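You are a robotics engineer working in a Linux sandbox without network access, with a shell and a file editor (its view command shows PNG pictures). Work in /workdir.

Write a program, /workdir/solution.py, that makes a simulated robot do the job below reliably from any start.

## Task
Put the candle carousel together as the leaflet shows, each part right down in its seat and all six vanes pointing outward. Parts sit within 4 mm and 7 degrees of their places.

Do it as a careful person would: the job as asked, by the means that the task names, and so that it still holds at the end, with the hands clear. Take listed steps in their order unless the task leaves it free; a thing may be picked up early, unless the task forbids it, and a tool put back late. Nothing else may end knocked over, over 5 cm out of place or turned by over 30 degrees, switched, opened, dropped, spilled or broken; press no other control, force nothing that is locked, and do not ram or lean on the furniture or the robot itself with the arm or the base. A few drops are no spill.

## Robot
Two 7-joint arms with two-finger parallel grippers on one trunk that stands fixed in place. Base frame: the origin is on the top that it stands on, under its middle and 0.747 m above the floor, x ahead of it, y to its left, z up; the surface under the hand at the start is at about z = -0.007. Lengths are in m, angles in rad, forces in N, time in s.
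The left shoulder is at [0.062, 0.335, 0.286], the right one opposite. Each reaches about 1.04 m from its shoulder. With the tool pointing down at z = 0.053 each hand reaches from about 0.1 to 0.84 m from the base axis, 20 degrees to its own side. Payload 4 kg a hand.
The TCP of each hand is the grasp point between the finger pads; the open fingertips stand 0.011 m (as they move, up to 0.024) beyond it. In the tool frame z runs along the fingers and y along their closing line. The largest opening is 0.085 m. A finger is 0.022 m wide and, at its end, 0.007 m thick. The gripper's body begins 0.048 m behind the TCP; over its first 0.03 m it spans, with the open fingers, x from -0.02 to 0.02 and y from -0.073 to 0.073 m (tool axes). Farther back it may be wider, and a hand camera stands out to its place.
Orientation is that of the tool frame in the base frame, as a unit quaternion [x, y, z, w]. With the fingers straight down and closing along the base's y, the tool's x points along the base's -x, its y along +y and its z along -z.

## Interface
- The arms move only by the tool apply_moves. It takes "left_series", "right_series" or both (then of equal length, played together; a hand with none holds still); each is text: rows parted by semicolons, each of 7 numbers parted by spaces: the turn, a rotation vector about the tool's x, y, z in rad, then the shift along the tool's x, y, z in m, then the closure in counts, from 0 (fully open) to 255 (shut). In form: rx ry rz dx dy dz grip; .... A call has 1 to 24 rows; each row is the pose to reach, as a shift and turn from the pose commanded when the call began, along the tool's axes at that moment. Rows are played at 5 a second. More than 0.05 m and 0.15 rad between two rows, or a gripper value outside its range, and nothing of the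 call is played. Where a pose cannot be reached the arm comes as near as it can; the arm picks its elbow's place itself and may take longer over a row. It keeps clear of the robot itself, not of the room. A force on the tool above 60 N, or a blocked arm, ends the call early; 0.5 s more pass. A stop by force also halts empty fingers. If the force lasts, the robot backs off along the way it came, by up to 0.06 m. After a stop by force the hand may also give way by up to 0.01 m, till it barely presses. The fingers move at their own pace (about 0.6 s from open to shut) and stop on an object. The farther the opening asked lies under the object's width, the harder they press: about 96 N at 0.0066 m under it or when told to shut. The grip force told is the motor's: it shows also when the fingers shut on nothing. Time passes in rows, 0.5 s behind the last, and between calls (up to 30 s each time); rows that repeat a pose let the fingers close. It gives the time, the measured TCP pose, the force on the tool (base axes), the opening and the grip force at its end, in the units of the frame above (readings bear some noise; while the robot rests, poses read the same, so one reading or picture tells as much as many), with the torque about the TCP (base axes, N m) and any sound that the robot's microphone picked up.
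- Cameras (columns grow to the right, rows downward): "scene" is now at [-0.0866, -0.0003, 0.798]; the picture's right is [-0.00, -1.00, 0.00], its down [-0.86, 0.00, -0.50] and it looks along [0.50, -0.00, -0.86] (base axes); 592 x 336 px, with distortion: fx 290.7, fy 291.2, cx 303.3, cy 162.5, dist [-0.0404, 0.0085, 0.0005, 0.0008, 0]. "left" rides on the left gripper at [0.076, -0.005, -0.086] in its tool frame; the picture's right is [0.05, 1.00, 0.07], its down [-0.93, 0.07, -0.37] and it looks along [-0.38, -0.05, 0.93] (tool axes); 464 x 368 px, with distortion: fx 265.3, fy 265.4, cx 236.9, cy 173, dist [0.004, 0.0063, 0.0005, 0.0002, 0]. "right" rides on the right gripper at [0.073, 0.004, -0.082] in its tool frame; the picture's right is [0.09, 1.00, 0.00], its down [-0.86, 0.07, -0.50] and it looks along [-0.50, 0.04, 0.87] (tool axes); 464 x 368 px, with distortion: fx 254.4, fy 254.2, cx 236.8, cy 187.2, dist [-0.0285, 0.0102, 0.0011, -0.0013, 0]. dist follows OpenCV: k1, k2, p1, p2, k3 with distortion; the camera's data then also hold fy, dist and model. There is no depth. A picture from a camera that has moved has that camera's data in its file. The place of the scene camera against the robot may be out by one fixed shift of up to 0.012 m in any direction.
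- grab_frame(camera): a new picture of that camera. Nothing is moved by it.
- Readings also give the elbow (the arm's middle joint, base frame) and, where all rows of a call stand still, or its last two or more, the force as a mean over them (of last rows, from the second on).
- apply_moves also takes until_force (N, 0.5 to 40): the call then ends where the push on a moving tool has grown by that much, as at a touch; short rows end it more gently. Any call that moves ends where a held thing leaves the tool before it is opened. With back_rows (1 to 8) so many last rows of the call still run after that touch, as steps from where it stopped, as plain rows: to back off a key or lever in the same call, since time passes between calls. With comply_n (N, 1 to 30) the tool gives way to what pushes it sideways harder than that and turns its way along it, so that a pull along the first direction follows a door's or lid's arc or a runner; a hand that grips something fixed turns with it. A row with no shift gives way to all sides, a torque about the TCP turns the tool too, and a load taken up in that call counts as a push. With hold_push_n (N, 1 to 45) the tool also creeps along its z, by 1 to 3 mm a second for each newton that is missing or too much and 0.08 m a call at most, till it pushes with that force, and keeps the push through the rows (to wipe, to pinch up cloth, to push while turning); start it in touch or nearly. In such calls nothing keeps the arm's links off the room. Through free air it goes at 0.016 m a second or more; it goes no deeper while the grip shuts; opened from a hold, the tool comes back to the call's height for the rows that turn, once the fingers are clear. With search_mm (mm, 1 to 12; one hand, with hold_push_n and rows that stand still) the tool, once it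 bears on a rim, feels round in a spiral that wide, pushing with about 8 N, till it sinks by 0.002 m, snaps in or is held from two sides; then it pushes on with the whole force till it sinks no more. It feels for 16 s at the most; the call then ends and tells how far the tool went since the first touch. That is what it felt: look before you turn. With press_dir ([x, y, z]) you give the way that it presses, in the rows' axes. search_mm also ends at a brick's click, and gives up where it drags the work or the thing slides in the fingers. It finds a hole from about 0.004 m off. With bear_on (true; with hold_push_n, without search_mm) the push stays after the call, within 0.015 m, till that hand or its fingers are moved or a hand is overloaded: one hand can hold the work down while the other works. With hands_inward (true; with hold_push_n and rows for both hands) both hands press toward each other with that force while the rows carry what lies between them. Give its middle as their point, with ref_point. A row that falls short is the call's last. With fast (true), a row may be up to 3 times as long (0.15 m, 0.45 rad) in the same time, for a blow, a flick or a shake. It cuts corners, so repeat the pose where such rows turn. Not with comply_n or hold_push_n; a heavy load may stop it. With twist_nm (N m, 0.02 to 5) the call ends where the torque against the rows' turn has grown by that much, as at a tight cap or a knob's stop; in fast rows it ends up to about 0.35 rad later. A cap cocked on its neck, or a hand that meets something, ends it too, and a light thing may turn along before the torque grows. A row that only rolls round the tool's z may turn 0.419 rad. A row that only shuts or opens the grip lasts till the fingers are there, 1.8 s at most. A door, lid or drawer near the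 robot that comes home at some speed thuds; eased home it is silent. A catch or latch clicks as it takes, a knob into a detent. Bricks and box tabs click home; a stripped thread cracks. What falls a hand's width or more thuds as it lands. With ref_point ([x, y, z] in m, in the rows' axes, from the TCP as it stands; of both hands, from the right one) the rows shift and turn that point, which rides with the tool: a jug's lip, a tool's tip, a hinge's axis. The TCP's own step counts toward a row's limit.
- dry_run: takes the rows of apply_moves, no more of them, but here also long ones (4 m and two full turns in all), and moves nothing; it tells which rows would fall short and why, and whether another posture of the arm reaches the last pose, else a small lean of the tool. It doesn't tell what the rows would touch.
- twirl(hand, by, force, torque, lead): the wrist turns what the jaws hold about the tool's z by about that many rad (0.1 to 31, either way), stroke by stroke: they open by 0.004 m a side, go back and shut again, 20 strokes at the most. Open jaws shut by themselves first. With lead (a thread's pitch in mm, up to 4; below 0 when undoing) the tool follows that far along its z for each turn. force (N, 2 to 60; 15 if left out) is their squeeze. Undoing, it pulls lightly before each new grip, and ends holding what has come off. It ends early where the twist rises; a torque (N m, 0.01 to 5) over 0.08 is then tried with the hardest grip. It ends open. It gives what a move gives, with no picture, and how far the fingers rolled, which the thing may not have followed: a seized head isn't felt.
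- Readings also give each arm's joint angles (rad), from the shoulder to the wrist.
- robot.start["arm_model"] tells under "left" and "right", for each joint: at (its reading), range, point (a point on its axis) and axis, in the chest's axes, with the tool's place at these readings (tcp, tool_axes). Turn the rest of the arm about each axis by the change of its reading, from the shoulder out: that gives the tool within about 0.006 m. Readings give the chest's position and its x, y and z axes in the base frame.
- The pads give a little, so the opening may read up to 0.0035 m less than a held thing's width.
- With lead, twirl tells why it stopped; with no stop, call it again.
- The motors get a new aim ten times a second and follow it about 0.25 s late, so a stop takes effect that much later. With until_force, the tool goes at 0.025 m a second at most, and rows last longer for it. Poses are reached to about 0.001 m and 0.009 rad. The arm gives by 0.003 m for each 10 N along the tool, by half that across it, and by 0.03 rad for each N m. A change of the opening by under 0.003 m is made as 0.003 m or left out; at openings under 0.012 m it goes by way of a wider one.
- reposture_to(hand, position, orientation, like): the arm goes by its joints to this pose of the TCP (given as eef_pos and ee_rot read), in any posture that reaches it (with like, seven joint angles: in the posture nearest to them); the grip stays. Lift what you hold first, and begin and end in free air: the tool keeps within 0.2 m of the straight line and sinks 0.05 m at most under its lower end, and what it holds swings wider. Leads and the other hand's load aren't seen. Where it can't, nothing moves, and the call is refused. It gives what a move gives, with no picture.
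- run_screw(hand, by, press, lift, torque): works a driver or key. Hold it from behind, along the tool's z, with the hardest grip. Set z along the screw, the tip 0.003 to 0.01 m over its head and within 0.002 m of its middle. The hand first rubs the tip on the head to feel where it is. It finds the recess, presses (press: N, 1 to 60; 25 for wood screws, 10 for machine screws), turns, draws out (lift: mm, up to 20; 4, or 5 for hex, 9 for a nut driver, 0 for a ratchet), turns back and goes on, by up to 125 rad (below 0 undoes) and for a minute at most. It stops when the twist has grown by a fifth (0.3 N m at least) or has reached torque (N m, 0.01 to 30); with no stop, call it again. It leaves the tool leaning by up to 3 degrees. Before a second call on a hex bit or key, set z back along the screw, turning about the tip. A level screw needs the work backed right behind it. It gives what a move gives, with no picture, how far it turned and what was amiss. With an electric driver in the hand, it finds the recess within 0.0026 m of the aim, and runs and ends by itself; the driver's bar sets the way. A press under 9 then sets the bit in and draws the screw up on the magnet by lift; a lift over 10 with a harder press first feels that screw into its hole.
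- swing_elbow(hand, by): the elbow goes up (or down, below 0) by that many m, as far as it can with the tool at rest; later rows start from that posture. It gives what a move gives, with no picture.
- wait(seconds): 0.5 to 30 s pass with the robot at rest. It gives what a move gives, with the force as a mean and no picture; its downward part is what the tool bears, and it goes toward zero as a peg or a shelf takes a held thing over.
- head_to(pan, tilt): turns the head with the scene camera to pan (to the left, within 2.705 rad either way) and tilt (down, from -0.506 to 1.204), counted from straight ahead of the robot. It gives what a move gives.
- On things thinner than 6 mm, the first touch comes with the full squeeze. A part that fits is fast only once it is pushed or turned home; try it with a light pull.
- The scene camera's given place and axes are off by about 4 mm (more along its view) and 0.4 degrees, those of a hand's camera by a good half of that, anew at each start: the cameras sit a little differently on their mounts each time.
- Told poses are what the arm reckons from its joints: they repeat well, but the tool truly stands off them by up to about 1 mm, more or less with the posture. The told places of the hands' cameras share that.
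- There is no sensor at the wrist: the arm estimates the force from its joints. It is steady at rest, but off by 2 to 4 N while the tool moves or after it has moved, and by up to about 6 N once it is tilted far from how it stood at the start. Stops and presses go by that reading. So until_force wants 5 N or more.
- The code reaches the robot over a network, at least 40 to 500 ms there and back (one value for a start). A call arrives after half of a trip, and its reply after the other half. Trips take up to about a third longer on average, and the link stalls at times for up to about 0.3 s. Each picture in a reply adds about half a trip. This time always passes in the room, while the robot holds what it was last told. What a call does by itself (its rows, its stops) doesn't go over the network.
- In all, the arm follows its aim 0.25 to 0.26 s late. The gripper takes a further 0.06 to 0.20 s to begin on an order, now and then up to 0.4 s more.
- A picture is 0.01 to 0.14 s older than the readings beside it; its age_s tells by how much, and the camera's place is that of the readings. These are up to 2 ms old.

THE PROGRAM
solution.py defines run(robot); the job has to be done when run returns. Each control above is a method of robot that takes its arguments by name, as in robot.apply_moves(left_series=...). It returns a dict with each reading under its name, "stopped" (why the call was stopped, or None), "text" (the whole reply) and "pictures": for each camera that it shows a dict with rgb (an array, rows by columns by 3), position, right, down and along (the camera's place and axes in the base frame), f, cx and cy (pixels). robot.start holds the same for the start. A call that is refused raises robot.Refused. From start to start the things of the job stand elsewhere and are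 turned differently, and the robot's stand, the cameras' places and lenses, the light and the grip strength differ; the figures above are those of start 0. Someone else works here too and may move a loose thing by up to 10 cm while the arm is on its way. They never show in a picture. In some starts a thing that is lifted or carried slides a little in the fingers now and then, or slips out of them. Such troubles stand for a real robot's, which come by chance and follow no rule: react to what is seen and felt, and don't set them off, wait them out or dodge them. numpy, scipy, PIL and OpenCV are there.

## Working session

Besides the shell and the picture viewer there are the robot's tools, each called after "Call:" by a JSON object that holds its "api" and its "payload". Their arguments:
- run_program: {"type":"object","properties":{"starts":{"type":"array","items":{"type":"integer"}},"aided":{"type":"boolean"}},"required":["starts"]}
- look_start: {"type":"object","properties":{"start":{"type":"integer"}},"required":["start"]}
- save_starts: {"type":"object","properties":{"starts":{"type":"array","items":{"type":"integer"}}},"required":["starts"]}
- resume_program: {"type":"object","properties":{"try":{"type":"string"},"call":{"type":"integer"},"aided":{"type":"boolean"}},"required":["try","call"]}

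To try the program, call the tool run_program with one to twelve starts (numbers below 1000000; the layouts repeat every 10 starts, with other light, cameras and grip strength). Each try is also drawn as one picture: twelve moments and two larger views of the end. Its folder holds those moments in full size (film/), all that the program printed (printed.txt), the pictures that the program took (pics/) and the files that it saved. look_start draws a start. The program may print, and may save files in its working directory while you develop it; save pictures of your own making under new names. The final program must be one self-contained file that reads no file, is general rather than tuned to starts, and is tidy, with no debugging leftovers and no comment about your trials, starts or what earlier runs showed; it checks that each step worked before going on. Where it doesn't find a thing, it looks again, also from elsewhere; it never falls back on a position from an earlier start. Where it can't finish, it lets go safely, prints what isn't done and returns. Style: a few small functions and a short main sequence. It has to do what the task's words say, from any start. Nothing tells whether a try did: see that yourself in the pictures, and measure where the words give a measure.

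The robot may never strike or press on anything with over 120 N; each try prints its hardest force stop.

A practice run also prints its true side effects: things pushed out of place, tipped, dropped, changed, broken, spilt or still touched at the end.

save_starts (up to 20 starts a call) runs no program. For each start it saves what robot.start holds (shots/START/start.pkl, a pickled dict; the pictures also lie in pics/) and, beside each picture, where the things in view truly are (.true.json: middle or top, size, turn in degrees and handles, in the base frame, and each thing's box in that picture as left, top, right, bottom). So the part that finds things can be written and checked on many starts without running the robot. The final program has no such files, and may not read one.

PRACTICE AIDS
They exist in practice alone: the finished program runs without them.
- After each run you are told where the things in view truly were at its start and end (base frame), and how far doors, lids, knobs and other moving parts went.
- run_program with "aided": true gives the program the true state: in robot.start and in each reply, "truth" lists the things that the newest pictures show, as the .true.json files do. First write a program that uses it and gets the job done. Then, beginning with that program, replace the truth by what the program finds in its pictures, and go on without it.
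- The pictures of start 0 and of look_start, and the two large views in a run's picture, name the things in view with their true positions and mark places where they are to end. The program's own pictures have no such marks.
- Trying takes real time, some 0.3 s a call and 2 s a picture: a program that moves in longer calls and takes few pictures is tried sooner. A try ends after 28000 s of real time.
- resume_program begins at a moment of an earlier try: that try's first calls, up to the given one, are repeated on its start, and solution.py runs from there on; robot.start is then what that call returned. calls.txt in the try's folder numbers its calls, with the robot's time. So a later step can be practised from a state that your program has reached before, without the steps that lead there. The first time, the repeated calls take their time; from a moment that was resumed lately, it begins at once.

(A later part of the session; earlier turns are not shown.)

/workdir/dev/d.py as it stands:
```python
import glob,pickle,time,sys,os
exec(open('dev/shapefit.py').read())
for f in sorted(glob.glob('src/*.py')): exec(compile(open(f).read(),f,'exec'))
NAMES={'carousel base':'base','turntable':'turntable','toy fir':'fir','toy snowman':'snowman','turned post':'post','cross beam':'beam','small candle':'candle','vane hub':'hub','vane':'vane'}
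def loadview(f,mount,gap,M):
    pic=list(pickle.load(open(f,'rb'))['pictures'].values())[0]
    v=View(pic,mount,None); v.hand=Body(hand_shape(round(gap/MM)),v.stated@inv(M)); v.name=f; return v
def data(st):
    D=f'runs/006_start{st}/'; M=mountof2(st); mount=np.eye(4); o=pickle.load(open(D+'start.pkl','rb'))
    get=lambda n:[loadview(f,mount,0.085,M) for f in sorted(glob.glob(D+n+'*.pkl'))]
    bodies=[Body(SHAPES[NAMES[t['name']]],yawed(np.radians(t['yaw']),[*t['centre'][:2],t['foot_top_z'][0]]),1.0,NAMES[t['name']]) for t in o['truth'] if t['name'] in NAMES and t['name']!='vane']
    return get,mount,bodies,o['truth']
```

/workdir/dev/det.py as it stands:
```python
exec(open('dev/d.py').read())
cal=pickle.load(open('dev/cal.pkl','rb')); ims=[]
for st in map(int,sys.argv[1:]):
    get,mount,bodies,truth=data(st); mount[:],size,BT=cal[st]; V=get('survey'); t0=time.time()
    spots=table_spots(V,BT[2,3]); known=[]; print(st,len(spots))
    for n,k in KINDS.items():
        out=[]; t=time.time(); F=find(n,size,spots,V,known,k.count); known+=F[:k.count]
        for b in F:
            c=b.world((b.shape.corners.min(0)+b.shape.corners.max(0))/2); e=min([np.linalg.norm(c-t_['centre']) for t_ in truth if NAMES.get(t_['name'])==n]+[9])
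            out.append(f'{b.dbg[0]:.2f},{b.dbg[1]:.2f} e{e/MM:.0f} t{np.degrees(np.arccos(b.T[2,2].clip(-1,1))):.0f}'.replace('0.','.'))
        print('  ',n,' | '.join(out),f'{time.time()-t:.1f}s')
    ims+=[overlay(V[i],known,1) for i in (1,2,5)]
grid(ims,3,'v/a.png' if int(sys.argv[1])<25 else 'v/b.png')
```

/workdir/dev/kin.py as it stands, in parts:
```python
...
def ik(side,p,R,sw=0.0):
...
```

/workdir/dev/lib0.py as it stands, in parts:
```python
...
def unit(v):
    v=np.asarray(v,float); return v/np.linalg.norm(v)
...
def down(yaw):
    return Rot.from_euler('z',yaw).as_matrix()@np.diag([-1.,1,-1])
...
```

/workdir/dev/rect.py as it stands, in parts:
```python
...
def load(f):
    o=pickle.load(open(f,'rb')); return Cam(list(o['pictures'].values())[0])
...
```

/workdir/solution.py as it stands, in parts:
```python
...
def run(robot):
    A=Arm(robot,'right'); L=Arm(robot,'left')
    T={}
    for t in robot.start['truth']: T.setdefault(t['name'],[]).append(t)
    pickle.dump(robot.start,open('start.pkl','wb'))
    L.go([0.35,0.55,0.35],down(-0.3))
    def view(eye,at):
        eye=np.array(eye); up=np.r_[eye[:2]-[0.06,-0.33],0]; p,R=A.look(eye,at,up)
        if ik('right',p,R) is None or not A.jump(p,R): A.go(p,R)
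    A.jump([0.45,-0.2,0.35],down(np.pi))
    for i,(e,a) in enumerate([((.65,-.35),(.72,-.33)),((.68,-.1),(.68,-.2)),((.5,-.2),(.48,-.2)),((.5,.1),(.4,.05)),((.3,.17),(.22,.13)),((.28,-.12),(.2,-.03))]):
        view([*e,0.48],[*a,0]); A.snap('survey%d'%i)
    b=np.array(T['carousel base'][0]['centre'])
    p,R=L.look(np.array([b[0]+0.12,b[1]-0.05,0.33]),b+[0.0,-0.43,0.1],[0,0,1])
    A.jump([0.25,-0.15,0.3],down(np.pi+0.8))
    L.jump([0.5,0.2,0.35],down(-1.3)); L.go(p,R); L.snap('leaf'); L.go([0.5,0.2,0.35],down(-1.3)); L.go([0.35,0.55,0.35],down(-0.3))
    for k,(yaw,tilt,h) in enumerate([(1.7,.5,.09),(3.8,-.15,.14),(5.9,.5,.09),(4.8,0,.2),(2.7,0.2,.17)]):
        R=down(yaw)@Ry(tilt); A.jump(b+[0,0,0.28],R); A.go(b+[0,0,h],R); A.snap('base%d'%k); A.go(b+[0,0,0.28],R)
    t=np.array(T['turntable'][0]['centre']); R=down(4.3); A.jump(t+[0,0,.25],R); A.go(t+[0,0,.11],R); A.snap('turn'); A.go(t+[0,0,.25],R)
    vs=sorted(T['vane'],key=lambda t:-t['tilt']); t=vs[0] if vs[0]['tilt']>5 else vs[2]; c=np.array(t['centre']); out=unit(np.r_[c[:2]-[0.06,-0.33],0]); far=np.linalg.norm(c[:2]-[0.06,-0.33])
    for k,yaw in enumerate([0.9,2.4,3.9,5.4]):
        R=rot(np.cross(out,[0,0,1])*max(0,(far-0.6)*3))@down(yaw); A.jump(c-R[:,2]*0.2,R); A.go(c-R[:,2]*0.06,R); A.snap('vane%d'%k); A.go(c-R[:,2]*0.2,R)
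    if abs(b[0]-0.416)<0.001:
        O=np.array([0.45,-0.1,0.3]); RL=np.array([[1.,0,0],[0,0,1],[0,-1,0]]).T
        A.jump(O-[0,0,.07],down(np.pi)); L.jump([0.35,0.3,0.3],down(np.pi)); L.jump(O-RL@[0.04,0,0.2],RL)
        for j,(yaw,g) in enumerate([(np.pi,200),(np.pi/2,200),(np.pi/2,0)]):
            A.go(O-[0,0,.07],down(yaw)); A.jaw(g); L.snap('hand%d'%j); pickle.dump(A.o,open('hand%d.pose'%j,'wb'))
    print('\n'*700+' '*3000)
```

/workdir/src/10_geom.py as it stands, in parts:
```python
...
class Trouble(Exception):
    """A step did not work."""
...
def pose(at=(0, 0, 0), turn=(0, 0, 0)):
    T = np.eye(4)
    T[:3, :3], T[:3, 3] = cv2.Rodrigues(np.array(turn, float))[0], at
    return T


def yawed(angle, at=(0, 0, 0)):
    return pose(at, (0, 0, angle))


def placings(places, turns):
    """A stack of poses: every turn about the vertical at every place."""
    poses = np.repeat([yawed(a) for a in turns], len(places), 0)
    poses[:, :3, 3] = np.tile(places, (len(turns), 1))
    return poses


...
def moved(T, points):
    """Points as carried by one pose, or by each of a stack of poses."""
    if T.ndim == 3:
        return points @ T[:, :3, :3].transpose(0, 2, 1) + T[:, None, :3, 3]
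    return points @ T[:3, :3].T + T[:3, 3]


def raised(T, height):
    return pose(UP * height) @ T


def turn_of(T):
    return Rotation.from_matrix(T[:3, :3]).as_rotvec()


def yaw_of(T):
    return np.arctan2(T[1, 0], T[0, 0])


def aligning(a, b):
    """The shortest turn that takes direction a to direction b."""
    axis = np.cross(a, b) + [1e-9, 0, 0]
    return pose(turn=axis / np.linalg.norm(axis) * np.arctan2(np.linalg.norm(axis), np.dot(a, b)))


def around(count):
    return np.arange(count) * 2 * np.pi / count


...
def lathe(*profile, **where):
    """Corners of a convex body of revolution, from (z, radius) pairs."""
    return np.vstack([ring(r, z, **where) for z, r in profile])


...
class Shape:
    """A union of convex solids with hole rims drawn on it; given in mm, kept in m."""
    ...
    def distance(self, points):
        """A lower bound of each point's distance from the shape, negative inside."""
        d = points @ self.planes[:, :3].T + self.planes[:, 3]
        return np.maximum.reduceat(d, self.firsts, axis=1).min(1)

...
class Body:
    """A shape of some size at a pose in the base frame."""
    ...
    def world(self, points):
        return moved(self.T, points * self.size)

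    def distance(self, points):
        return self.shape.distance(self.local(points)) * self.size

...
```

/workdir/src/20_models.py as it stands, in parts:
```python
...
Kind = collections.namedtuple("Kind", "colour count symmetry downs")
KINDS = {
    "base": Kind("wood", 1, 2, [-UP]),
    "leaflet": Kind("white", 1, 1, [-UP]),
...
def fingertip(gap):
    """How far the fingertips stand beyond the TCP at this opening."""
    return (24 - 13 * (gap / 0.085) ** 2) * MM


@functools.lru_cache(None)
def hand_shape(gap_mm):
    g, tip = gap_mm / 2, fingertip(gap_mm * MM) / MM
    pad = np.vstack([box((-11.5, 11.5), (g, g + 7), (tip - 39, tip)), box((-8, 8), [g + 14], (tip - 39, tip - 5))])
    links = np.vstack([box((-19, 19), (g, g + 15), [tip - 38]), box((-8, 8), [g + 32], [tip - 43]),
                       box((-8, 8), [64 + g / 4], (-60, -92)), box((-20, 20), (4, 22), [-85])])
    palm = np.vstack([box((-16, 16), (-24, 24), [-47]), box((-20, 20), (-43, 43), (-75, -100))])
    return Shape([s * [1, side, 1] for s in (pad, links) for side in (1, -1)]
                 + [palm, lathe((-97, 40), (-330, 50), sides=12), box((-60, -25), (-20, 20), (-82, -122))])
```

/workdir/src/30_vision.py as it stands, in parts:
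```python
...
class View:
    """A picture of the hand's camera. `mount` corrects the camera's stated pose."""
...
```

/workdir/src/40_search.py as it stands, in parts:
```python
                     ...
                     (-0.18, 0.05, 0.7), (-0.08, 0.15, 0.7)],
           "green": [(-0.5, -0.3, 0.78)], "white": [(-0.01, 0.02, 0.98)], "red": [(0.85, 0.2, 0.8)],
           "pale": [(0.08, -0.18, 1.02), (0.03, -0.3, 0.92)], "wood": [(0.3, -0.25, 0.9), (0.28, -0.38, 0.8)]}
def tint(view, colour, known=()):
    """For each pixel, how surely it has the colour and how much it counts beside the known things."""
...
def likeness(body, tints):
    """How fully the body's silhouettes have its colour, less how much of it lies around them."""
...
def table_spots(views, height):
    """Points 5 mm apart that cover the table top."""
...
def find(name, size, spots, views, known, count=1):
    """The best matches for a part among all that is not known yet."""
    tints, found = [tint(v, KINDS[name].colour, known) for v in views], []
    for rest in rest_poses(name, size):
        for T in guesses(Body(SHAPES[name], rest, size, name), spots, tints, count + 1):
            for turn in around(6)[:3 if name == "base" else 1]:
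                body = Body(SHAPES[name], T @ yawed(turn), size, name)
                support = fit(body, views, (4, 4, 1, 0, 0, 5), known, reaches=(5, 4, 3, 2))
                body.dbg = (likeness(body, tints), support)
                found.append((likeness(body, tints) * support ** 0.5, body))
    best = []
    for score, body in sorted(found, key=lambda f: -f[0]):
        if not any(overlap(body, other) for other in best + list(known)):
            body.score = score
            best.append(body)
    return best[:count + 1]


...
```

View /workdir/v/a.png

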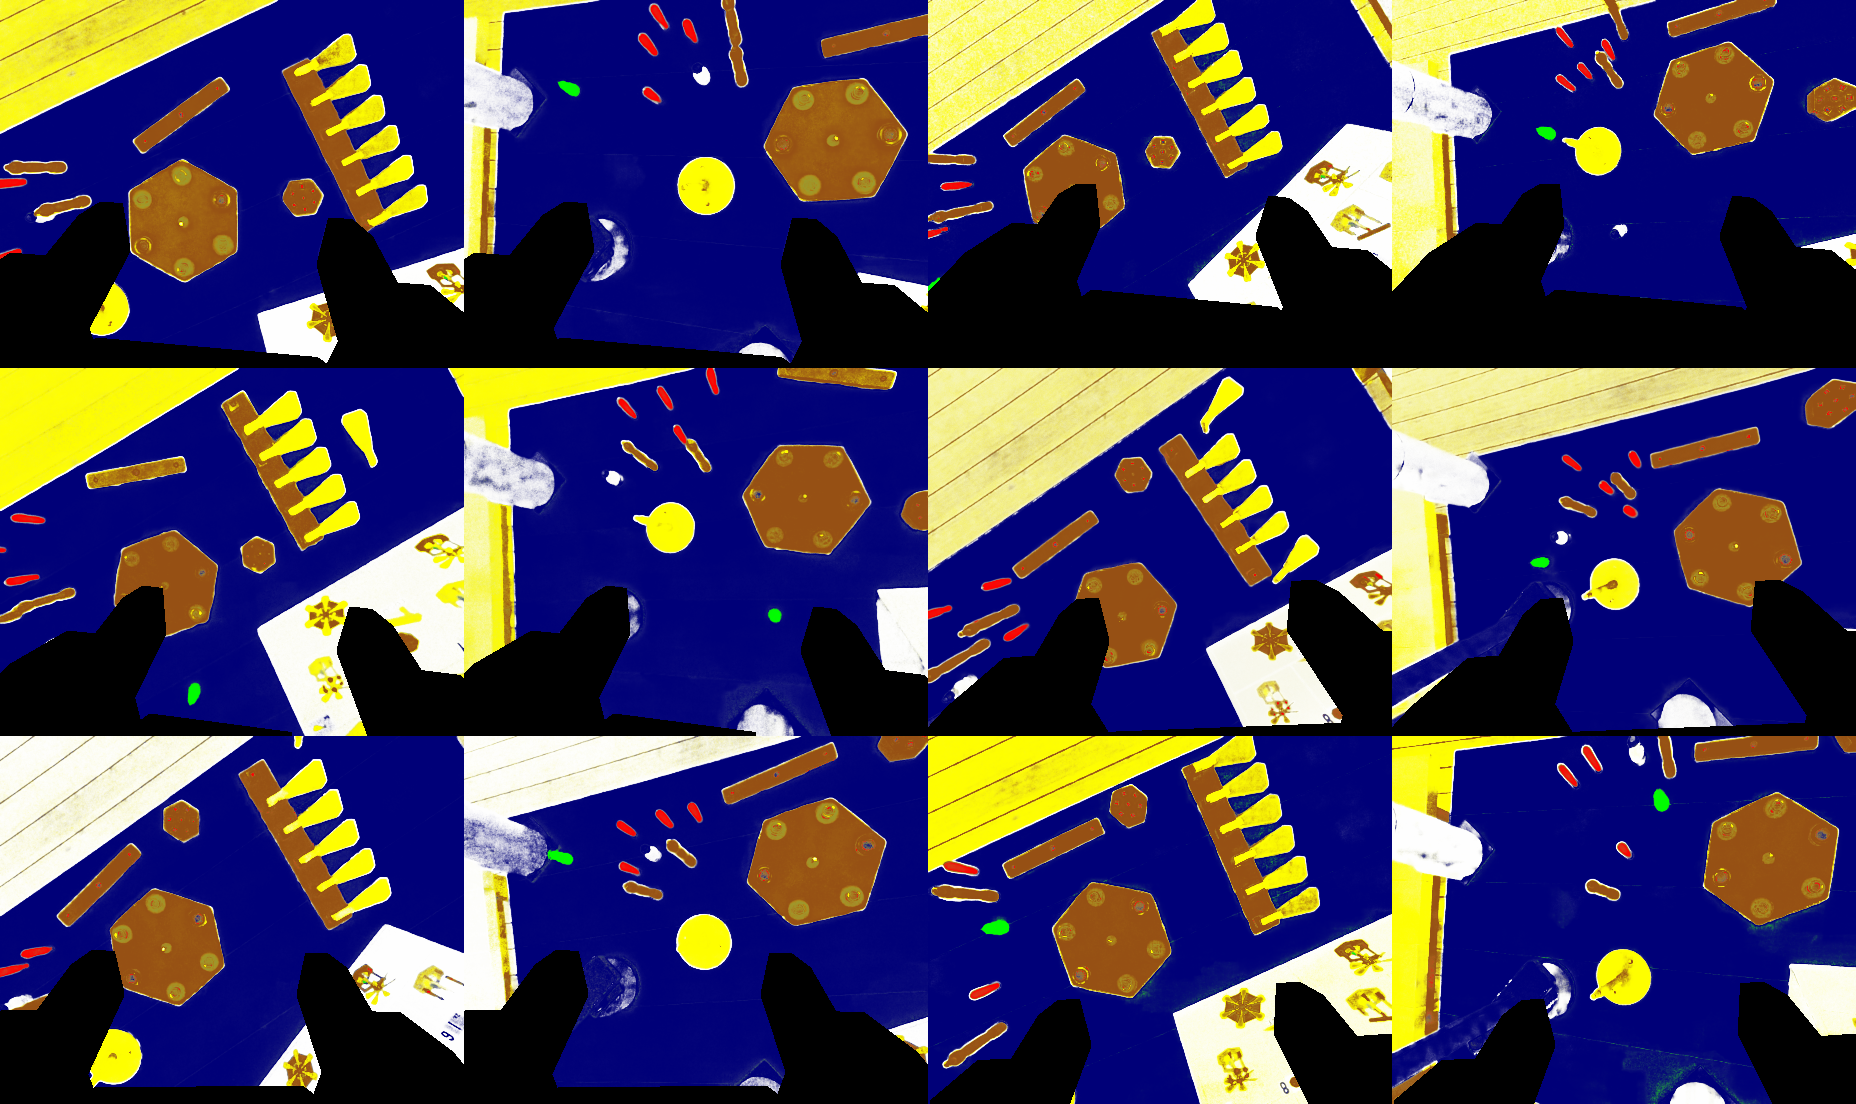

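```bash
cd /workdir && python - <<'E'
s=open('src/20_models.py').read()
a=s.index("@functools.lru_cache(None)\ndef hand_shape")
s=s[:a]+'''@functools.lru_cache(None)
def hand_shape(gap_mm, camera=False):
    g, tip = gap_mm / 2, fingertip(gap_mm * MM) / MM
    joint = np.array([62 + g / 6, -64 - g / 2])
    finger = [np.vstack([box((-11.5, 11.5), (g, g + 7), (tip - 39, tip)), box((-8, 8), [g + 14], (tip - 39, tip - 5))]),
              np.vstack([box((-19.5, 19.5), (g, g + 15), (tip - 37, tip - 48)), box((-20, 20), (4, 21), [-85])]),
              np.vstack([box((-8, 8), (g + 10, g + 32), [tip - 43]), box((-8, 8), [joint[0] + 4], joint[1] + [-7, 7])])]
    palm = np.vstack([box((-15, 15), (-24, 24), [-48]), box((-16, 16), (-43, 43), (-75, -100))])
    return Shape([s * [1, side, 1] for s in finger for side in (1, -1)]
                 + [palm, lathe((-97, 40), (-330, 50), sides=12), box((-60, -25), (-20, 20), (-82, -122))]
                 + [box((35, 75), (-12, 12), (-100, -170)), box((60, 108), (-25, 25), (-72, -115))] * camera)


def fixtures():
    """The robot's own trunk and arm bases."""
    trunk = Shape([lathe((0, 56), (120, 56)), box((-60, 90), (-38, 38), (90, 190)), box((-120, 15), (-35, 35), (190, 700))])
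    stand = Shape([lathe((0, 52), (340, 52))])
    return [Body(trunk, pose(), name="robot")] + [Body(stand, pose((0.06, y, 0)), name="robot") for y in (0.33, -0.33)]
'''
s=s.replace('''    "base": Kind("wood", 1, 2, [-UP]),''','''    "robot": Kind("white", 0, 1, []),
    "base": Kind("wood", 1, 2, [-UP]),''')
open('src/20_models.py','w').write(s)
s=open('src/40_search.py').read()
s=s.replace('"white": [(-0.01, 0.02, 0.98)]','"white": [(-0.01, 0.02, 0.98), (0, 0.01, 0.82)]')
s=s.replace("known, reaches=(5, 4, 3, 2))","known, reaches=(14, 10, 7, 5, 4, 3, 2)[0 if np.ptp(body.shape.corners) > 0.17 else 3:])")
open('src/40_search.py','w').write(s)
E
sed -i 's/known=\[\]; print/known=fixtures(); print/; s/    for n,k in KINDS.items():/    for n,k in list(KINDS.items())[1:]:/' dev/det.py
(python dev/det.py 20 21 23 24 > /tmp/o1 2>&1 &  python dev/det.py 25 27 28 29 > /tmp/o2 2>&1; wait); cat /tmp/o1 /tmp/o2 | grep -v "candle\|fir\|turnt\|hub\|beam\|post"; grep -n "" runs/006_start28/calls.txt | sed -n 38,50p | cut -c1-200
```

```text
20 27733
   base .75,.21 e5 t0 8.5s
   leaflet .41,.12 e9000 t0 4.3s
   vane .75,.57 e2 t3 | .70,.56 e3 t3 | .63,.51 e103 t3 | .61,.49 e3 t3 | .61,.48 e51 t3 | .52,.49 e2 t3 | .48,.24 e59 t155 3.2s
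   rack .66,.33 e9000 t0 1.4s
   snowman .54,.50 e3 t0 | .45,.16 e413 t93 1.4s
21 27659
   base .82,.56 e2 t0 7.6s
   leaflet .47,.15 e9000 t0 3.8s
   vane .81,.61 e108 t3 | .80,.62 e2 t3 | .77,.66 e2 t3 | .78,.63 e54 t3 | .79,.56 e2 t3 | .73,.64 e2 t3 | .61,.22 e13 t155 3.7s
   rack .68,.40 e9000 t0 1.4s
   snowman .49,.49 e1 t0 | .34,.15 e288 t0 1.2s
23 26633
   base .82,.58 e1 t0 6.4s
   leaflet .20,.10 e9000 t0 | -.03,.02 e9000 t0 4.9s
   vane .76,.65 e2 t3 | .78,.61 e55 t3 | .77,.59 e2 t3 | .75,.59 e2 t3 | .67,.64 e1 t3 | .72,.54 e111 t3 | .51,.15 e116 t155 3.4s
   rack .57,.37 e9000 t0 1.1s
   snowman .46,.50 e1 t0 | .54,.26 e582 t93 1.6s
24 29285
   base .68,.16 e6 t0 5.7s
   leaflet .64,.14 e9000 t0 2.5s
   vane .78,.66 e1 t27 | .76,.58 e1 t3 | .78,.55 e107 t3 | .76,.55 e1 t3 | .74,.54 e54 t3 | .74,.52 e1 t3 | .53,.23 e56 t155 3.7s
   rack .74,.39 e9000 t0 1.3s
   snowman .56,.40 e2 t0 | .02,.12 e894 t0 1.2s
25 26377
   base .84,.59 e1 t0 8.3s
   leaflet .23,.07 e9000 t0 | .07,.15 e9000 t0 4.7s
   vane .74,.64 e137 t27 | .74,.59 e1 t3 | .68,.68 e2 t27 | .73,.57 e1 t3 | .71,.57 e1 t3 | .69,.55 e54 t3 | .47,.19 e28 t155 2.9s
   rack .78,.51 e9000 t0 1.8s
   snowman .57,.46 e2 t0 | .46,.17 e491 t93 1.6s
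27 26839
   base .72,.16 e3 t0 6.8s
   leaflet .34,.26 e9000 t0 3.1s
   vane .81,.56 e2 t3 | .80,.55 e2 t3 | .80,.54 e3 t3 | .80,.53 e3 t3 | .76,.50 e52 t3 | .73,.46 e105 t3 | .60,.23 e113 t155 3.3s
   rack .61,.32 e9000 t0 1.2s
   snowman .40,.47 e3 t0 | .44,.12 e747 t93 1.4s
28 28371
   base .83,.36 e2 t0 5.8s
   leaflet .07,.11 e9000 t0 | -.03,.04 e9000 t0 4.6s
   vane .66,.64 e2 t27 | .66,.58 e3 t3 | .62,.54 e3 t3 | .62,.54 e53 t3 | .61,.56 e2 t3 | .50,.28 e114 t27 | .52,.23 e56 t155 3.2s
   rack .77,.41 e9000 t0 1.3s
   snowman .49,.36 e3 t0 | .48,.10 e599 t93 1.6s
29 28571
   base .85,.56 e1 t0 4.4s
   leaflet .44,.19 e9000 t0 | .10,.07 e9000 t0 3.6s
   vane .74,.67 e1 t3 | .78,.59 e1 t3 | .72,.60 e53 t3 | .70,.58 e1 t3 | .64,.59 e1 t3 | .53,.54 e107 t3 | .28,.10 e53 t27 4.4s
   rack .71,.36 e9000 t0 1.3s
   snowman .63,.56 e0 t0 | .59,.14 e456 t93 1.3s
38:38 110.4 s apply_moves
39:39 110.7 s grab_frame
40:40 112.3 s apply_moves
41:41 116.9 s reposture_to
42:42 118.5 s apply_moves
43:43 118.7 s grab_frame
44:44 120.5 s apply_moves
45:45 128.4 s reposture_to
46:46 130.1 s apply_moves
47:47 130.4 s grab_frame
48:48 132.2 s apply_moves
49:49 137.6 s reposture_to
50:50 139.2 s apply_moves
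```

View /workdir/v/b.png

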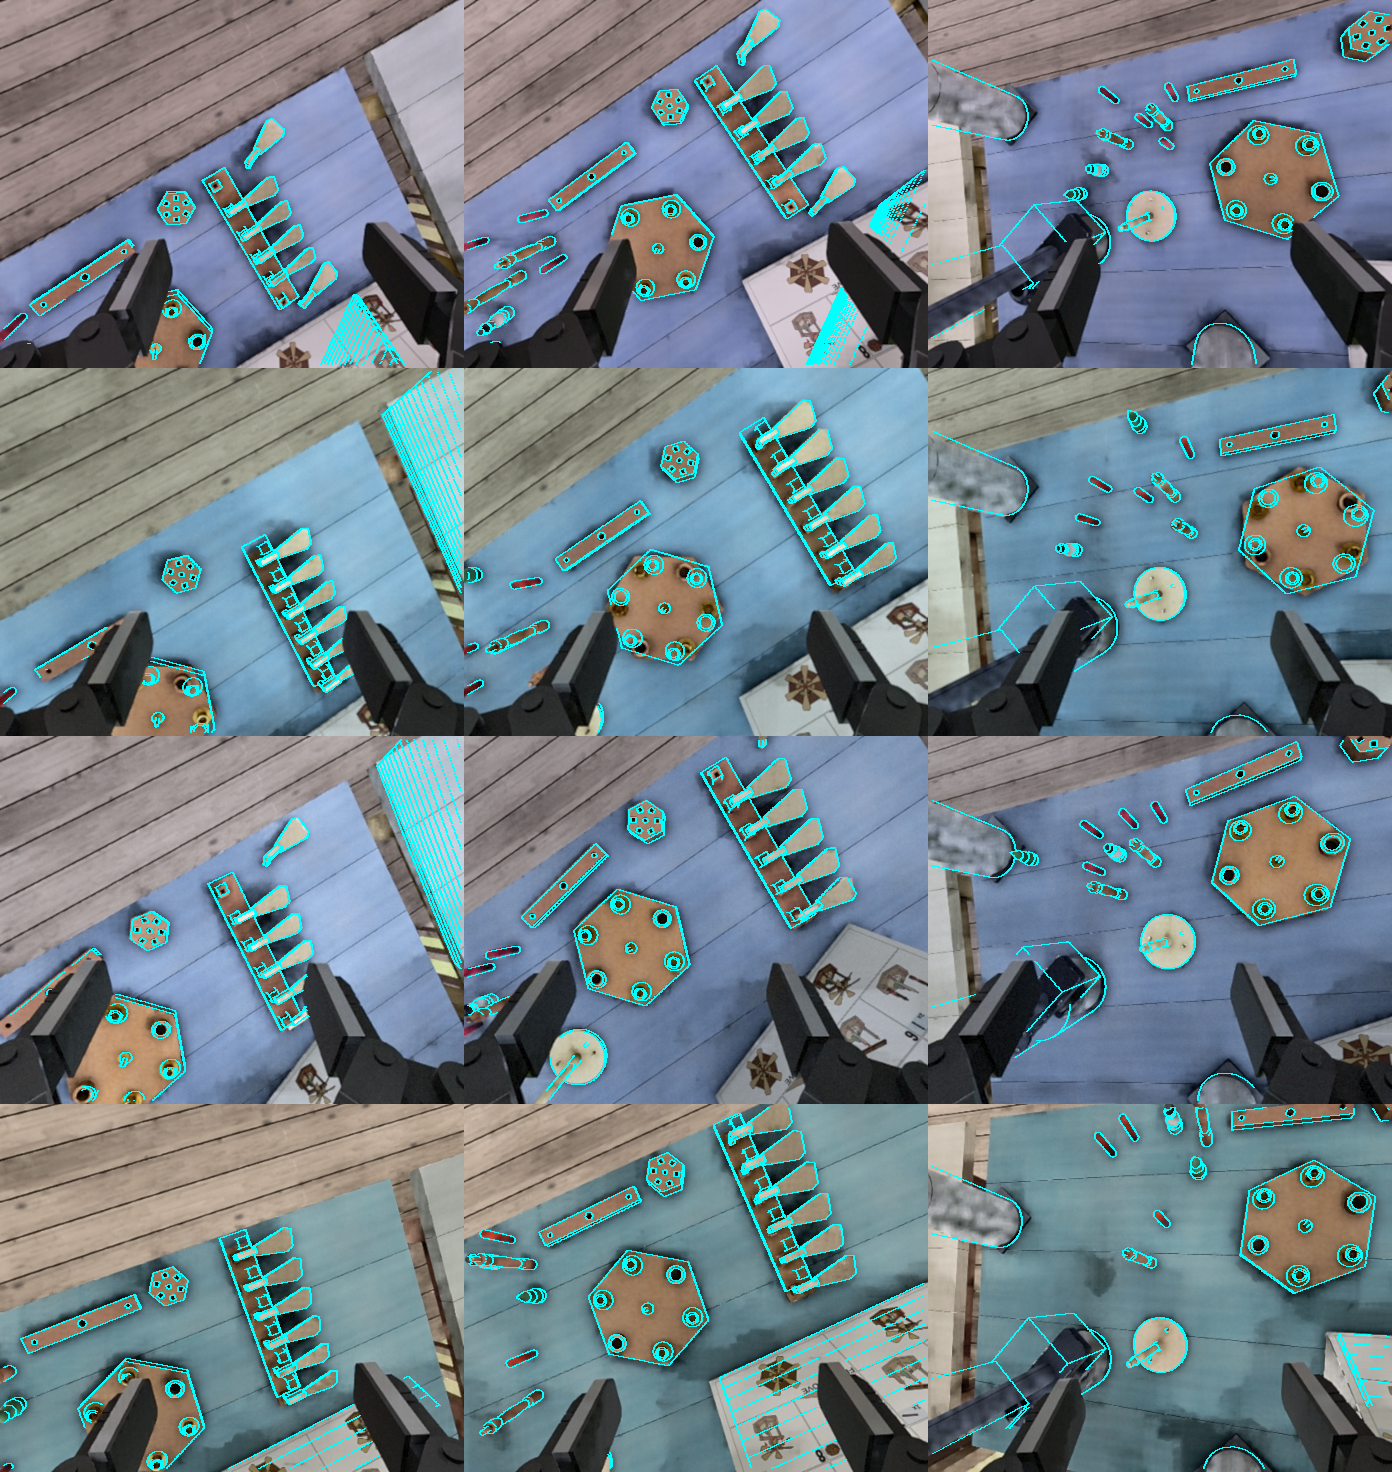

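```bash
cd /workdir && cat > src/50_arm.py <<'E'
# ---------------------------------------------------------------- the arm

SHOULDER = np.array([0.06, -0.33, 0.286])
UPPER_ARM, FOREARM, WRIST_TO_TCP = 0.421, 0.314, 0.31
FINGERS_DOWN = pose(turn=(np.pi, 0, 0))


def bearing(at):
    return np.arctan2(at[..., 1] - SHOULDER[1], at[..., 0] - SHOULDER[0])


def stance(T):
    """A tool pose as its place, its lean, and its twist away from the middle of the wrist's range."""
    lean = aligning(-UP, T[:3, 2])
    return np.r_[T[:3, 3], turn_of(lean), yaw_of(yawed(-bearing(T[:3, 3])) @ lean.T @ T)]


def from_stance(s):
    return pose(s[:3], s[3:6]) @ yawed(s[6] + bearing(s[:3])) @ FINGERS_DOWN


def strain(poses):
    """For each tool pose, a cost that grows steeply near the limits of the arm."""
    tool = poses[:, :3, 2]
    wrist = poses[:, :3, 3] - WRIST_TO_TCP * tool - SHOULDER
    span, side = np.linalg.norm(wrist, axis=1), unit(np.cross(wrist, UP))
    droop = np.arccos(np.clip((span ** 2 + FOREARM ** 2 - UPPER_ARM ** 2) / (2 * span * FOREARM), -1, 1))[:, None]
    forearm = unit(wrist) * np.cos(droop) - np.cross(side, unit(wrist)) * np.sin(droop)
    bend, hinge = np.arccos(np.clip((forearm * tool).sum(1), -1, 1)), unit(np.cross(tool, forearm))
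    twist = np.arccos(np.clip((poses[:, :3, 1] * hinge).sum(1), -1, 1))
    excess = [(span - 0.7) / 0.012, (0.3 - span) / 0.02, (bend - 1.85) / 0.12, (twist - 2.8) / 0.2]
    return (np.maximum(excess, 0) ** 2).sum(0)


class Arm:
    """The right arm. `aim` is the pose commanded last, `T` the measured one."""

    def __init__(self, robot):
        self.robot, self.reply, self.closure, self.mount = robot, robot.start, 0, np.eye(4)
        self.aim = self.T
        self.camera = inv(self.T) @ self.look().stated

    @property
    def T(self):
        return pose(self.reply["right_eef_pos"], Rotation.from_quat(self.reply["right_ee_rot"]).as_rotvec())

    @property
    def gap(self):
        return self.reply["right_finger_gap"]

    def look(self):
        picture = self.robot.grab_frame(camera="right")["pictures"]["right"]
        dev_picture(self, picture)  # dev
        return View(picture, self.mount, Body(hand_shape(round(self.gap / MM)), self.T))

    def follow(self, path, **options):
        """Plays poses as rows; gives the reason if the robot stopped on the way."""
        for first in range(0, len(path), 22):
            rows = [inv(self.aim) @ T for T in path[first:first + 22]]
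            series = ";".join(" ".join(f"{v:.5f}" for v in (*turn_of(r), *r[:3, 3])) + f" {self.closure}" for r in rows)
            self.reply = self.robot.apply_moves(right_series=series, **options)
            self.aim = self.aim @ rows[-1]
            dev_move(self, options)  # dev
            if self.reply["stopped"]:
                self.aim = self.T
                return self.reply["stopped"]

    def move(self, *goals, step=0.04, **options):
        path, here = [], stance(self.aim)
        for there in map(stance, goals):
            if abs(there[6] - here[6]) > 2 * np.pi - 0.3 and np.linalg.norm(there[:2] - here[:2]) < 0.03:
                here[6] += np.sign(there[6]) * 2 * np.pi
            way = there - here
            turn = np.linalg.norm(way[3:6]) + abs(way[6]) + abs(bearing(there) - bearing(here)) * 1.5
            count = 1 + int(max(np.linalg.norm(way[:3]) / step, turn / 0.14))
            path += [from_stance(here + way * (k + 1) / count) for k in range(count)]
            here = there
        return self.follow(path, **options)

    def jaws(self, gap):
        self.closure = int(np.clip(255 * (1 - gap / 0.0852), 0, 255))
        self.follow([self.aim])

    def aimed(self, eye, target):
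        """The tool pose from which the camera looks at a target, with the picture's top outward."""
        along = unit(np.subtract(target, eye))
        right = unit(np.cross(along, (eye - SHOULDER) * [1, 1, 0]))
        camera = pose(eye)
        camera[:3, :3] = np.c_[right, np.cross(along, right), along]
        return camera @ inv(self.camera)

    def settle(self):
        """Takes up the posture with the elbow up, high above the table."""
        T = from_stance(np.array([0.5, -0.33, 0.36, 0, 0, 0, 0]))
        self.reply = self.robot.reposture_to(hand="right", position=T[:3, 3].tolist(), like=[0, 0.35, 0, 1.3, 0, 1.5, 0],
                                             orientation=Rotation.from_matrix(T[:3, :3]).as_quat().tolist())
        self.aim = T
        dev_move(self, "settle")  # dev


def park_left_hand(robot):
    start = Rotation.from_quat(robot.start["left_ee_rot"])
    x, y, z = start.inv().apply(np.subtract((0.35, 0.55, 0.35), robot.start["left_eef_pos"]))
    robot.apply_moves(left_series=";".join(f"0 0 0 {x * k:.4f} {y * k:.4f} {z * k:.4f} 0" for k in np.linspace(0, 1, 20)))
E
cat > src/60_plan.py <<'E'
# ---------------------------------------------------------------- choosing a grasp

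# Where the pads take each part (mm), its width there, and how far the fingertips reach past that point.
Hold = collections.namedtuple("Hold", "point width reach")
HOLDS = {
    "turntable": [Hold((0, 0, 112), 11.5, 16), Hold((0, 0, 60), 11.5, 14)],
    "fir": [Hold((0, 0, 12), 26.5, 6), Hold((0, 0, 12), 26.5, 3.5)],
    "snowman": [Hold((0, 0, 12), 24.6, 6), Hold((0, 0, 12), 24.6, 3.5)],
    "candle": [Hold((0, 0, 42), 12.8, 16), Hold((0, 0, 42), 12.8, -3)],
    "post": [Hold((0, 0, 90), 17, 18), Hold((0, 0, 72), 16, 0)],
    "beam": [Hold((0, 0, 5.5), 25, 3.5)],
    "hub": [Hold((0, 0, 14), 55.6, 9)],
    "vane": [Hold((13, 0, 5.6), 9.6, 3.6)],
}
Grasp = collections.namedtuple("Grasp", "cost tool hold")


def crowding(gap, poses, bodies, table):
    """For each tool pose, a cost for how near the hand comes to things on its way straight down."""
    def cells(points):
        return np.clip((points[..., :2] - poses[0, :2, 3]) / MM + 400.5, 0, 799).astype(np.int32)

    top = np.full((800, 800), table + 0.7 * MM, np.float32)
    for corners in sorted((b.world(s) for b in bodies for s in b.shape.solids), key=lambda c: c[:, 2].max()):
        outline = np.int32((corners[:, :2] - poses[0, :2, 3]) / MM + 400.5)
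        cv2.fillConvexPoly(top, cv2.convexHull(outline), corners[:, 2].max())
    hand = hand_shape(round(gap / MM), camera=True)
    points = moved(poses, np.vstack([hand.corners, hand.marks[::5]]))
    x, y = cells(points).transpose(2, 0, 1)
    cost = 0
    for grow, price in ((0, 50), (2, 3), (2, 1.5), (4, 0.8), (6, 0.3), (10, 0.1)):
        top = cv2.dilate(top, cv2.getStructuringElement(cv2.MORPH_ELLIPSE, (2 * grow + 1,) * 2))
        cost += price * (points[..., 2] < top[y, x]).any(1)
    return cost


def holds_on(part):
    """Ways to hold a part, as tool poses in its frame; upright ones and earlier holds cost less."""
    quarter = np.pi / 2 * (part.name == "hub")
    flips = (0, np.pi) if part.name == "vane" else (0,)
    for (rank, hold), flip, pitch in itertools.product(enumerate(HOLDS[part.name]), flips, np.radians(range(-60, 61, 10))):
        reach = hold.reach * MM - fingertip(hold.width * MM * part.size)
        tool = (yawed(np.pi + quarter + flip, np.multiply(hold.point, MM * part.size)) @ FINGERS_DOWN
                @ pose(turn=(0, pitch, 0)) @ pose(UP * reach))
        hand = Body(hand_shape(round(hold.width + 3), camera=True), tool)
        if hand.distance(part.shape.marks[::5] * part.size).min() > 0:
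            yield Grasp(1.5 * rank + flip + 2 * abs(pitch), tool, hold)


def choose_grasp(part, seats, bodies, table):
    """The grasp that is roomiest where the part lies and at one of the seats, and that seat."""
    grasps = list(holds_on(part))
    spins = placings([(0, 0, 0)], around(KINDS[part.name].symmetry))
    tools = np.array([spins @ g.tool for g in grasps])

    def costs(places, spare):
        poses = np.array([T @ tools for T in places]).swapaxes(0, 1).reshape(-1, 4, 4)
        gap = (grasps[0].hold.width + spare) * MM
        cost = crowding(gap, poses, [b for b in bodies if b is not part], table) + strain(poses)
        return (cost + 0.2 * strain(raised(poses, 0.06)) - 0.05 * poses[:, 0, 0]).reshape(len(grasps), -1)

    taking, putting = costs([part.T], 16), costs(seats, 8)
    total = [g.cost for g in grasps] + taking.min(1) + putting.min(1)
    best = total.argmin()
    spin, (seat, turn) = taking[best].argmin(), divmod(putting[best].argmin(), len(spins))
    print("  plan", part.name, np.round([grasps[best].cost, taking[best].min(), putting[best].min()], 2))  # dev
    return Grasp(total[best], tools[best, spin], grasps[best].hold), seat, spins[turn] @ inv(spins[spin])
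E
cat > src/70_job.py <<'E'
# ---------------------------------------------------------------- the job

SURVEY = [(0.45, -0.42), (0.68, -0.4), (0.68, -0.17), (0.48, -0.18), (0.42, 0.06), (0.24, 0.14), (0.22, -0.1)]
STANDING, FREE = (3, 3, 0.7, 0, 0, 4), (3, 3, 1, 2, 2, 4)

# What carries each part, its seats on that carrier (mm), and how far it slides down into them.
Seating = collections.namedtuple("Seating", "carrier seats stroke")
ON_PEGS = Seating("turntable", [pose((x, y, 7.6)) for x, y in PEGS], 9.6)
SEATINGS = {
    "turntable": Seating("base", [pose((0, 0, 19.8))], 21.2),
    "fir": ON_PEGS, "snowman": ON_PEGS,
    "candle": Seating("base", [pose((x, y, 19.1)) for x, y in CUPS], 12.3),
    "post": Seating("base", [pose((x, y, 16.1)) for x, y in SOCKETS], 14.5),
    "beam": Seating("base", [pose((0, 0, 130.6))], 41.5),
    "hub": Seating("turntable", [yawed(a, (0, 0, 135)) for a in around(24)[:4]], 17.3),
    "vane": Seating("hub", [yawed(a) @ pose((19.18, 0, 24.8)) for a in around(6)], 15.5),
}


class Job:
    def __init__(self, robot):
        self.arm, self.things, self.seated, self.taken = Arm(robot), fixtures(), [], set()
        self.size, self.table, self.load = 1.0, -0.007, None

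    def named(self, name):
        return [b for b in self.things if b.name == name]

    def loose(self, name):
        return [b for b in self.named(name) if b not in self.seated]

    def above_all(self, T):
        """The pose raised until the hand and its load pass over every part."""
        top = max([self.table + 0.16] + [b.world(b.shape.corners)[:, 2].max() for b in self.seated])
        points = hand_shape(0, camera=True).corners
        if self.load:
            points = np.vstack([points, moved(self.in_hand, self.load.shape.corners * self.size)])
        T = raised(T, max(0, top + 0.025 - moved(T, points)[:, 2].min()))
        while np.linalg.norm(T[:3, 3] - WRIST_TO_TCP * T[:3, 2] - SHOULDER) > 0.71:
            T = pose(-0.005 * unit((T[:3, 3] - SHOULDER) * [1, 1, 0])) @ T
        return T

    def travel(self, *goals):
        stop = self.arm.move(self.above_all(self.arm.aim), self.above_all(goals[0]), *goals)
        if stop:
            raise Trouble(stop)

    def survey(self):
        self.arm.jaws(0.085)
        views = []
        for x, y in SURVEY:
            self.travel(self.arm.aimed((x, y, 0.48), (x, y, 0)))
            views.append(self.arm.look())
        return views

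    def calibrate(self, views):
        """Finds the base, and from close views of it the parts' size, the table and the camera's mount."""
        base = find("base", 1.0, table_spots(views, self.table), views, self.things)[0]
        fit(base, views, (9, 9, 9, 0, 0, 5), calibrate=True)
        close = []
        for twist, pitch, height in ((-2, 0.5, 0.11), (-0.7, 0.1, 0.17), (0.5, -0.15, 0.15), (1.6, 0.5, 0.11)):
            self.travel(from_stance(np.r_[base.at + UP * height, 0, 0, 0, twist]) @ pose(turn=(0, pitch, 0)))
            close.append(self.arm.look())
        support = fit(base, close, (9, 9, 9, 0, 0, 5), reaches=(10, 8, 6, 4, 3, 2, 2), calibrate=True)
        print("calibrated", support, base.size, base.at, self.arm.mount[:3, 3] / MM)  # dev
        self.size, self.table = base.size, base.at[2]
        self.things.append(base)

    def take_stock(self, views):
        spots = table_spots(views, self.table)
        self.things = [b for b in self.things if b in self.seated or b.name in ("robot", "base", "leaflet")]
        for name, kind in KINDS.items():
            missing = kind.count - len(self.named(name))
            if missing > 0:
                found = find(name, self.size, spots, views, self.things, missing)
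                print("found", name, [(np.round(b.at, 3).tolist(), np.round(b.dbg, 2).tolist()) for b in found])  # dev
                self.things += found[:missing]

    def seat_pose(self, name, index):
        seating = SEATINGS[name]
        seat = seating.seats[index]
        return self.named(seating.carrier)[0].T @ pose(seat[:3, 3] * MM * self.size, turn_of(seat))

    def pick(self, part, open_seats):
        arm = self.arm
        grasp, seat, spin = choose_grasp(part, [self.seat_pose(part.name, i) for i in open_seats], self.things, self.table)
        width = grasp.hold.width * MM * self.size
        goal, views = part.T @ grasp.tool, []
        back = unit(UP - goal[:3, 1] * goal[2, 1])
        rise = part.world(part.shape.corners)[:, 2].max() + 0.045 - goal[2, 3]
        arm.closure = int(255 * (1 - (width + 0.016) / 0.0852))
        for height in (None, rise):
            if height is None:
                self.travel(self.above_all(goal))
            else:
                arm.move(pose(back * height) @ goal)
            views.append(arm.look())
            before = part.T
            support = fit(part, views, FREE if part.name == "vane" else STANDING, self.things)
            like = likeness(part, [tint(views[-1], KINDS[part.name].colour, [b for b in self.things if b is not part])])
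            dev_fit("approach", part, before, views[-1], support, like)  # dev
            if like < 0.3 or support < 0.2:
                return None
            if KINDS[part.name].symmetry == 36:
                part.T = part.T @ yawed(yaw_of(inv(part.T) @ before))
            goal = part.T @ grasp.tool
        arm.move(pose(back * rise * 0.9) @ goal, goal, until_force=6)
        arm.jaws(0)
        print("  gap", arm.gap, width)  # dev
        self.load, self.in_hand = part, inv(grasp.tool)
        self.measure_load(arm.look(), (1, 0.4, 0.7, 1, 2, 1))
        return open_seats[seat], spin

    def measure_load(self, view, play):
        part, hand = self.load, self.arm.T
        part.T = before = hand @ self.in_hand
        support = fit(part, [view], play, axes=hand @ pose(UP * 0.01))
        dev_fit("in hand", part, before, view, support, 0, hand)  # dev
        self.in_hand = inv(hand) @ part.T

    def measure_carrier(self, name, views, spins=(0,)):
        carrier = self.named(name)[0]
        before, fits = carrier.T, []
        for spin in spins:
            carrier.T = before @ yawed(spin)
            play = {"base": STANDING, "turntable": (1, 1, 0.7, 1, 1, 5), "hub": (2, 2, 0.7, 2, 2, 5)}[name]
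            fits.append((fit(carrier, views, play, self.things), carrier.T))
        support, carrier.T = max(fits, key=lambda f: f[0])
        dev_fit("carrier", carrier, before, views[-1], support, np.median([f[0] for f in fits]))  # dev
        if name == "base":
            for part in self.seated:
                part.T = carrier.T @ inv(before) @ part.T

    def place(self, index, spin):
        arm, part = self.arm, self.load
        seating = SEATINGS[part.name]
        stroke = seating.stroke * MM * self.size

        def goal():
            return self.seat_pose(part.name, index) @ spin @ inv(self.in_hand)

        arm.move(raised(arm.aim, 0.025), step=0.008)
        self.travel(raised(goal(), stroke + 0.03))
        for attempt in range(5):
            view = arm.look()
            self.measure_load(view, (1, 0.3, 1, 0.7, 3, 0.7))
            self.measure_carrier(seating.carrier, [view])
            arm.move(raised(goal(), stroke + 0.004), step=0.01)
            if attempt:
                arm.move(raised(goal(), -0.005), until_force=7)
                short = (arm.T[2, 3] - goal()[2, 3]) / MM
                print("  PUSH", part.name, attempt, "short", round(short, 1), np.round((arm.T[:2, 3] - goal()[:2, 3]) / MM, 1))  # dev
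                if short < 4:
                    break
                arm.look()
                arm.move(raised(goal(), stroke + 0.004), step=0.01)
        part.T, self.load = arm.T @ self.in_hand, None
        self.seated.append(part)
        self.taken.add((id(seating), index))
        arm.jaws(arm.gap + 0.008)
        arm.move(raised(arm.aim, 0.02), step=0.01)
        arm.move(self.above_all(arm.aim))
        views = [arm.look()]
        before = part.T
        if part.name in ("turntable", "fir"):
            self.measure_carrier("turntable", views, around(36)[:18] - np.pi / 2)
        if part.name in ("hub", "vane"):
            self.measure_carrier("hub", views, around(36)[:6] - np.pi / 6)
        support = fit(part, views, FREE, self.things)
        dev_fit("seated", part, before, views[0], support, 0)  # dev

    def mount(self, name):
        for _ in range(3):
            print(name, self.arm.reply["clock"])  # dev
            open_seats = [i for i in range(len(SEATINGS[name].seats)) if (id(SEATINGS[name]), i) not in self.taken]
            seat = self.pick(self.loose(name)[0], open_seats)
            if seat:
                return self.place(*seat)
            self.take_stock(self.survey())


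def run(robot):
    park_left_hand(robot)
    job = Job(robot)
    job.arm.settle()
    views = job.survey()
    job.calibrate(views)
    job.take_stock(views)
    for name in SEATINGS:
        for _ in range(KINDS[name].count):
            job.mount(name)
    job.arm.move(raised(job.arm.aim, 0.08))
    job.arm.look()
E
cat > dev/tail.py <<'E'


# dev helpers
import pickle, traceback
DEV = dict(n=0)
np.set_printoptions(precision=2, suppress=True, linewidth=200)
def dev_picture(arm, picture):
    DEV["n"] += 1
    pickle.dump(dict(picture={k: v for k, v in picture.items()}, T=arm.T, gap=arm.gap, mount=arm.mount.copy()), open("p%03d.pkl" % DEV["n"], "wb"))
def dev_move(arm, options):
    r = arm.reply; e = (arm.T[:3, 3] - arm.aim[:3, 3]) / MM
    print("      mv t=%.0f" % r["clock"], np.round(arm.T[:3, 3] / MM), "e", e.round(1), np.degrees(turn_of(arm.T @ inv(arm.aim))).round(1), "F", r["right_contact_force"], "gap %.1f" % (arm.gap / MM), np.round(r["right_joint angles"], 1), options or "", r["stopped"] or "", r.get("sound", "") or "")
    if r["stopped"] and "until_force" not in options: print(r["text"])
def dev_fit(what, body, before, view, support, like, axes=None):
    R = np.eye(3) if axes is None else axes[:3, :3]
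    print("  p%d" % DEV["n"], what, body.name, "q %.2f %.2f" % (support, like), ((body.at - before[:3, 3]) @ R / MM).round(1), (np.degrees(turn_of(body.T @ inv(before))) @ R).round(1))
    pickle.dump((DEV["n"], what, body.name, body.T, body.size, before), open("fits.pkl", "ab"))
_run = run
def run(robot):
    try: _run(robot)
    except Exception: print(traceback.format_exc())
    print('\n' * 700 + ' ' * 3000)
E
cat > build.py <<'E'
import glob,sys
s="\n\n".join(open(f).read() for f in sorted(glob.glob('src/*.py')))
if len(sys.argv)>1: s="".join(l for l in s.splitlines(True) if not l.rstrip().endswith('# dev'))
else: s+=open('dev/tail.py').read()
open('solution.py','w').write(s); compile(s,'solution.py','exec'); print(s.count('\n'),'lines')
E
python - <<'E'
s=open('src/40_search.py').read()
s=s.replace('''spots, tints, count + 1):
            for turn in around(6)[:3 if name == "base" else 1]:''','''spots, tints, count + 2 * (name != "base")):
            for turn in around(24)[:12 if name == "base" else 1]:''')
s=s.replace("known, reaches=(14, 10, 7, 5, 4, 3, 2)[0 if np.ptp(body.shape.corners) > 0.17 else 3:])","known, reaches=(10, 7, 5, 4, 3, 2)[0 if np.ptp(body.shape.corners) > 0.17 else 2:])")
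open('src/40_search.py','w').write(s)
E
python build.py; python - <<'E'
exec(open('/workdir/dev/lib0.py').read()); exec(open('/workdir/dev/kin.py').read())
ik0=ik
print(ik('right',[.5,-.33,.36],np.diag([1.,-1,-1])))
import solution as S
rng=np.random.default_rng(0)
for k in range(8):
    s=np.r_[rng.uniform([.2,-.4,0],[.8,.2,.3]),rng.normal(0,.3,2),0,rng.uniform(-3.1,3.1)]; T=S.from_stance(s); assert np.allclose(S.stance(T),s,atol=1e-6)
    print(ik0('right',T[:3,3],T[:3,:3]),s[6].round(2),S.strain(T[None]))
import pickle
for st in range(20):
    o=pickle.load(open(f'shots/{st}/start.pkl','rb')); 
    if st<10: print(o['right_eef_pos'],o['left_eef_pos'],o['right_joint angles'],o['left_joint angles'][-1])
E
```

```text
888 lines
[ 0.00000000e+00  3.04335265e-01 -0.00000000e+00  1.32266975e+00
 -0.00000000e+00  1.51458764e+00  1.22464680e-16]
[ 0.17  0.8   0.    1.74 -0.01  0.43  2.57] 2.56 [0.]
[ 0.82  0.99 -0.    0.81  0.39  1.51  2.95] -3.08 [0.56]
[ 0.03  0.79 -0.    1.    0.24  1.21  0.08] 0.26 [0.]
[ 0.23  0.73 -0.    2.45  0.83 -0.48  0.38] 0.91 [2.7]
[0.48 0.54 0.   1.19 0.31 1.42 0.71] 0.93 [0.]
[ 0.2   0.93 -0.    1.31 -0.21  0.95 -0.96] -1.18 [0.]
[ 0.8   0.43 -0.    1.56 -0.07  0.56 -1.04] -1.1 [0.]
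[ 0.25  1.   -0.    0.94 -0.02  1.64  0.78] 0.76 [0.]
[0.4989, -0.3799, 0.296] [0.4511, 0.0904, 0.3135] [0.637, 0.517, 1.208, 1.518, -0.483, 1.44, -2.552] 2.464
[0.4789, -0.2568, 0.2982] [0.5065, 0.1983, 0.2599] [-0.604, 0.635, -1.361, 1.511, 0.623, 1.494, 2.379] 2.484
[0.5271, -0.3894, 0.2723] [0.4577, 0.0485, 0.2516] [0.539, 0.593, 1.143, 1.47, -0.541, 1.422, -2.524] 2.393
[0.457, -0.2939, 0.3371] [0.4376, 0.1413, 0.2816] [-0.757, 0.531, -1.384, 1.494, 0.52, 1.541, 2.525] 2.454
[0.5252, -0.3839, 0.2944] [0.4307, 0.1597, 0.2714] [0.548, 0.562, 1.136, 1.426, -0.506, 1.47, -2.566] 2.482
[0.4604, -0.4358, 0.2454] [0.3759, -0.0066, 0.2643] [0.515, 0.476, 1.145, 1.716, -0.454, 1.25, -2.405] 2.351
[0.5084, -0.3815, 0.2702] [0.5417, 0.0414, 0.2823] [0.595, 0.548, 1.155, 1.545, -0.506, 1.381, -2.539] 2.477
[0.5027, -0.4225, 0.3075] [0.5416, 0.0431, 0.3027] [0.478, 0.497, 1.112, 1.452, -0.445, 1.464, -2.51] 2.48
[0.4923, -0.3297, 0.2939] [0.4542, 0.0723, 0.2405] [-0.724, 0.579, -1.216, 1.499, 0.545, 1.44, 2.632] 2.379
[0.4966, -0.3556, 0.2571] [0.4569, 0.0531, 0.26] [0.686, 0.534, 1.173, 1.62, -0.504, 1.328, -2.578] 2.402
```

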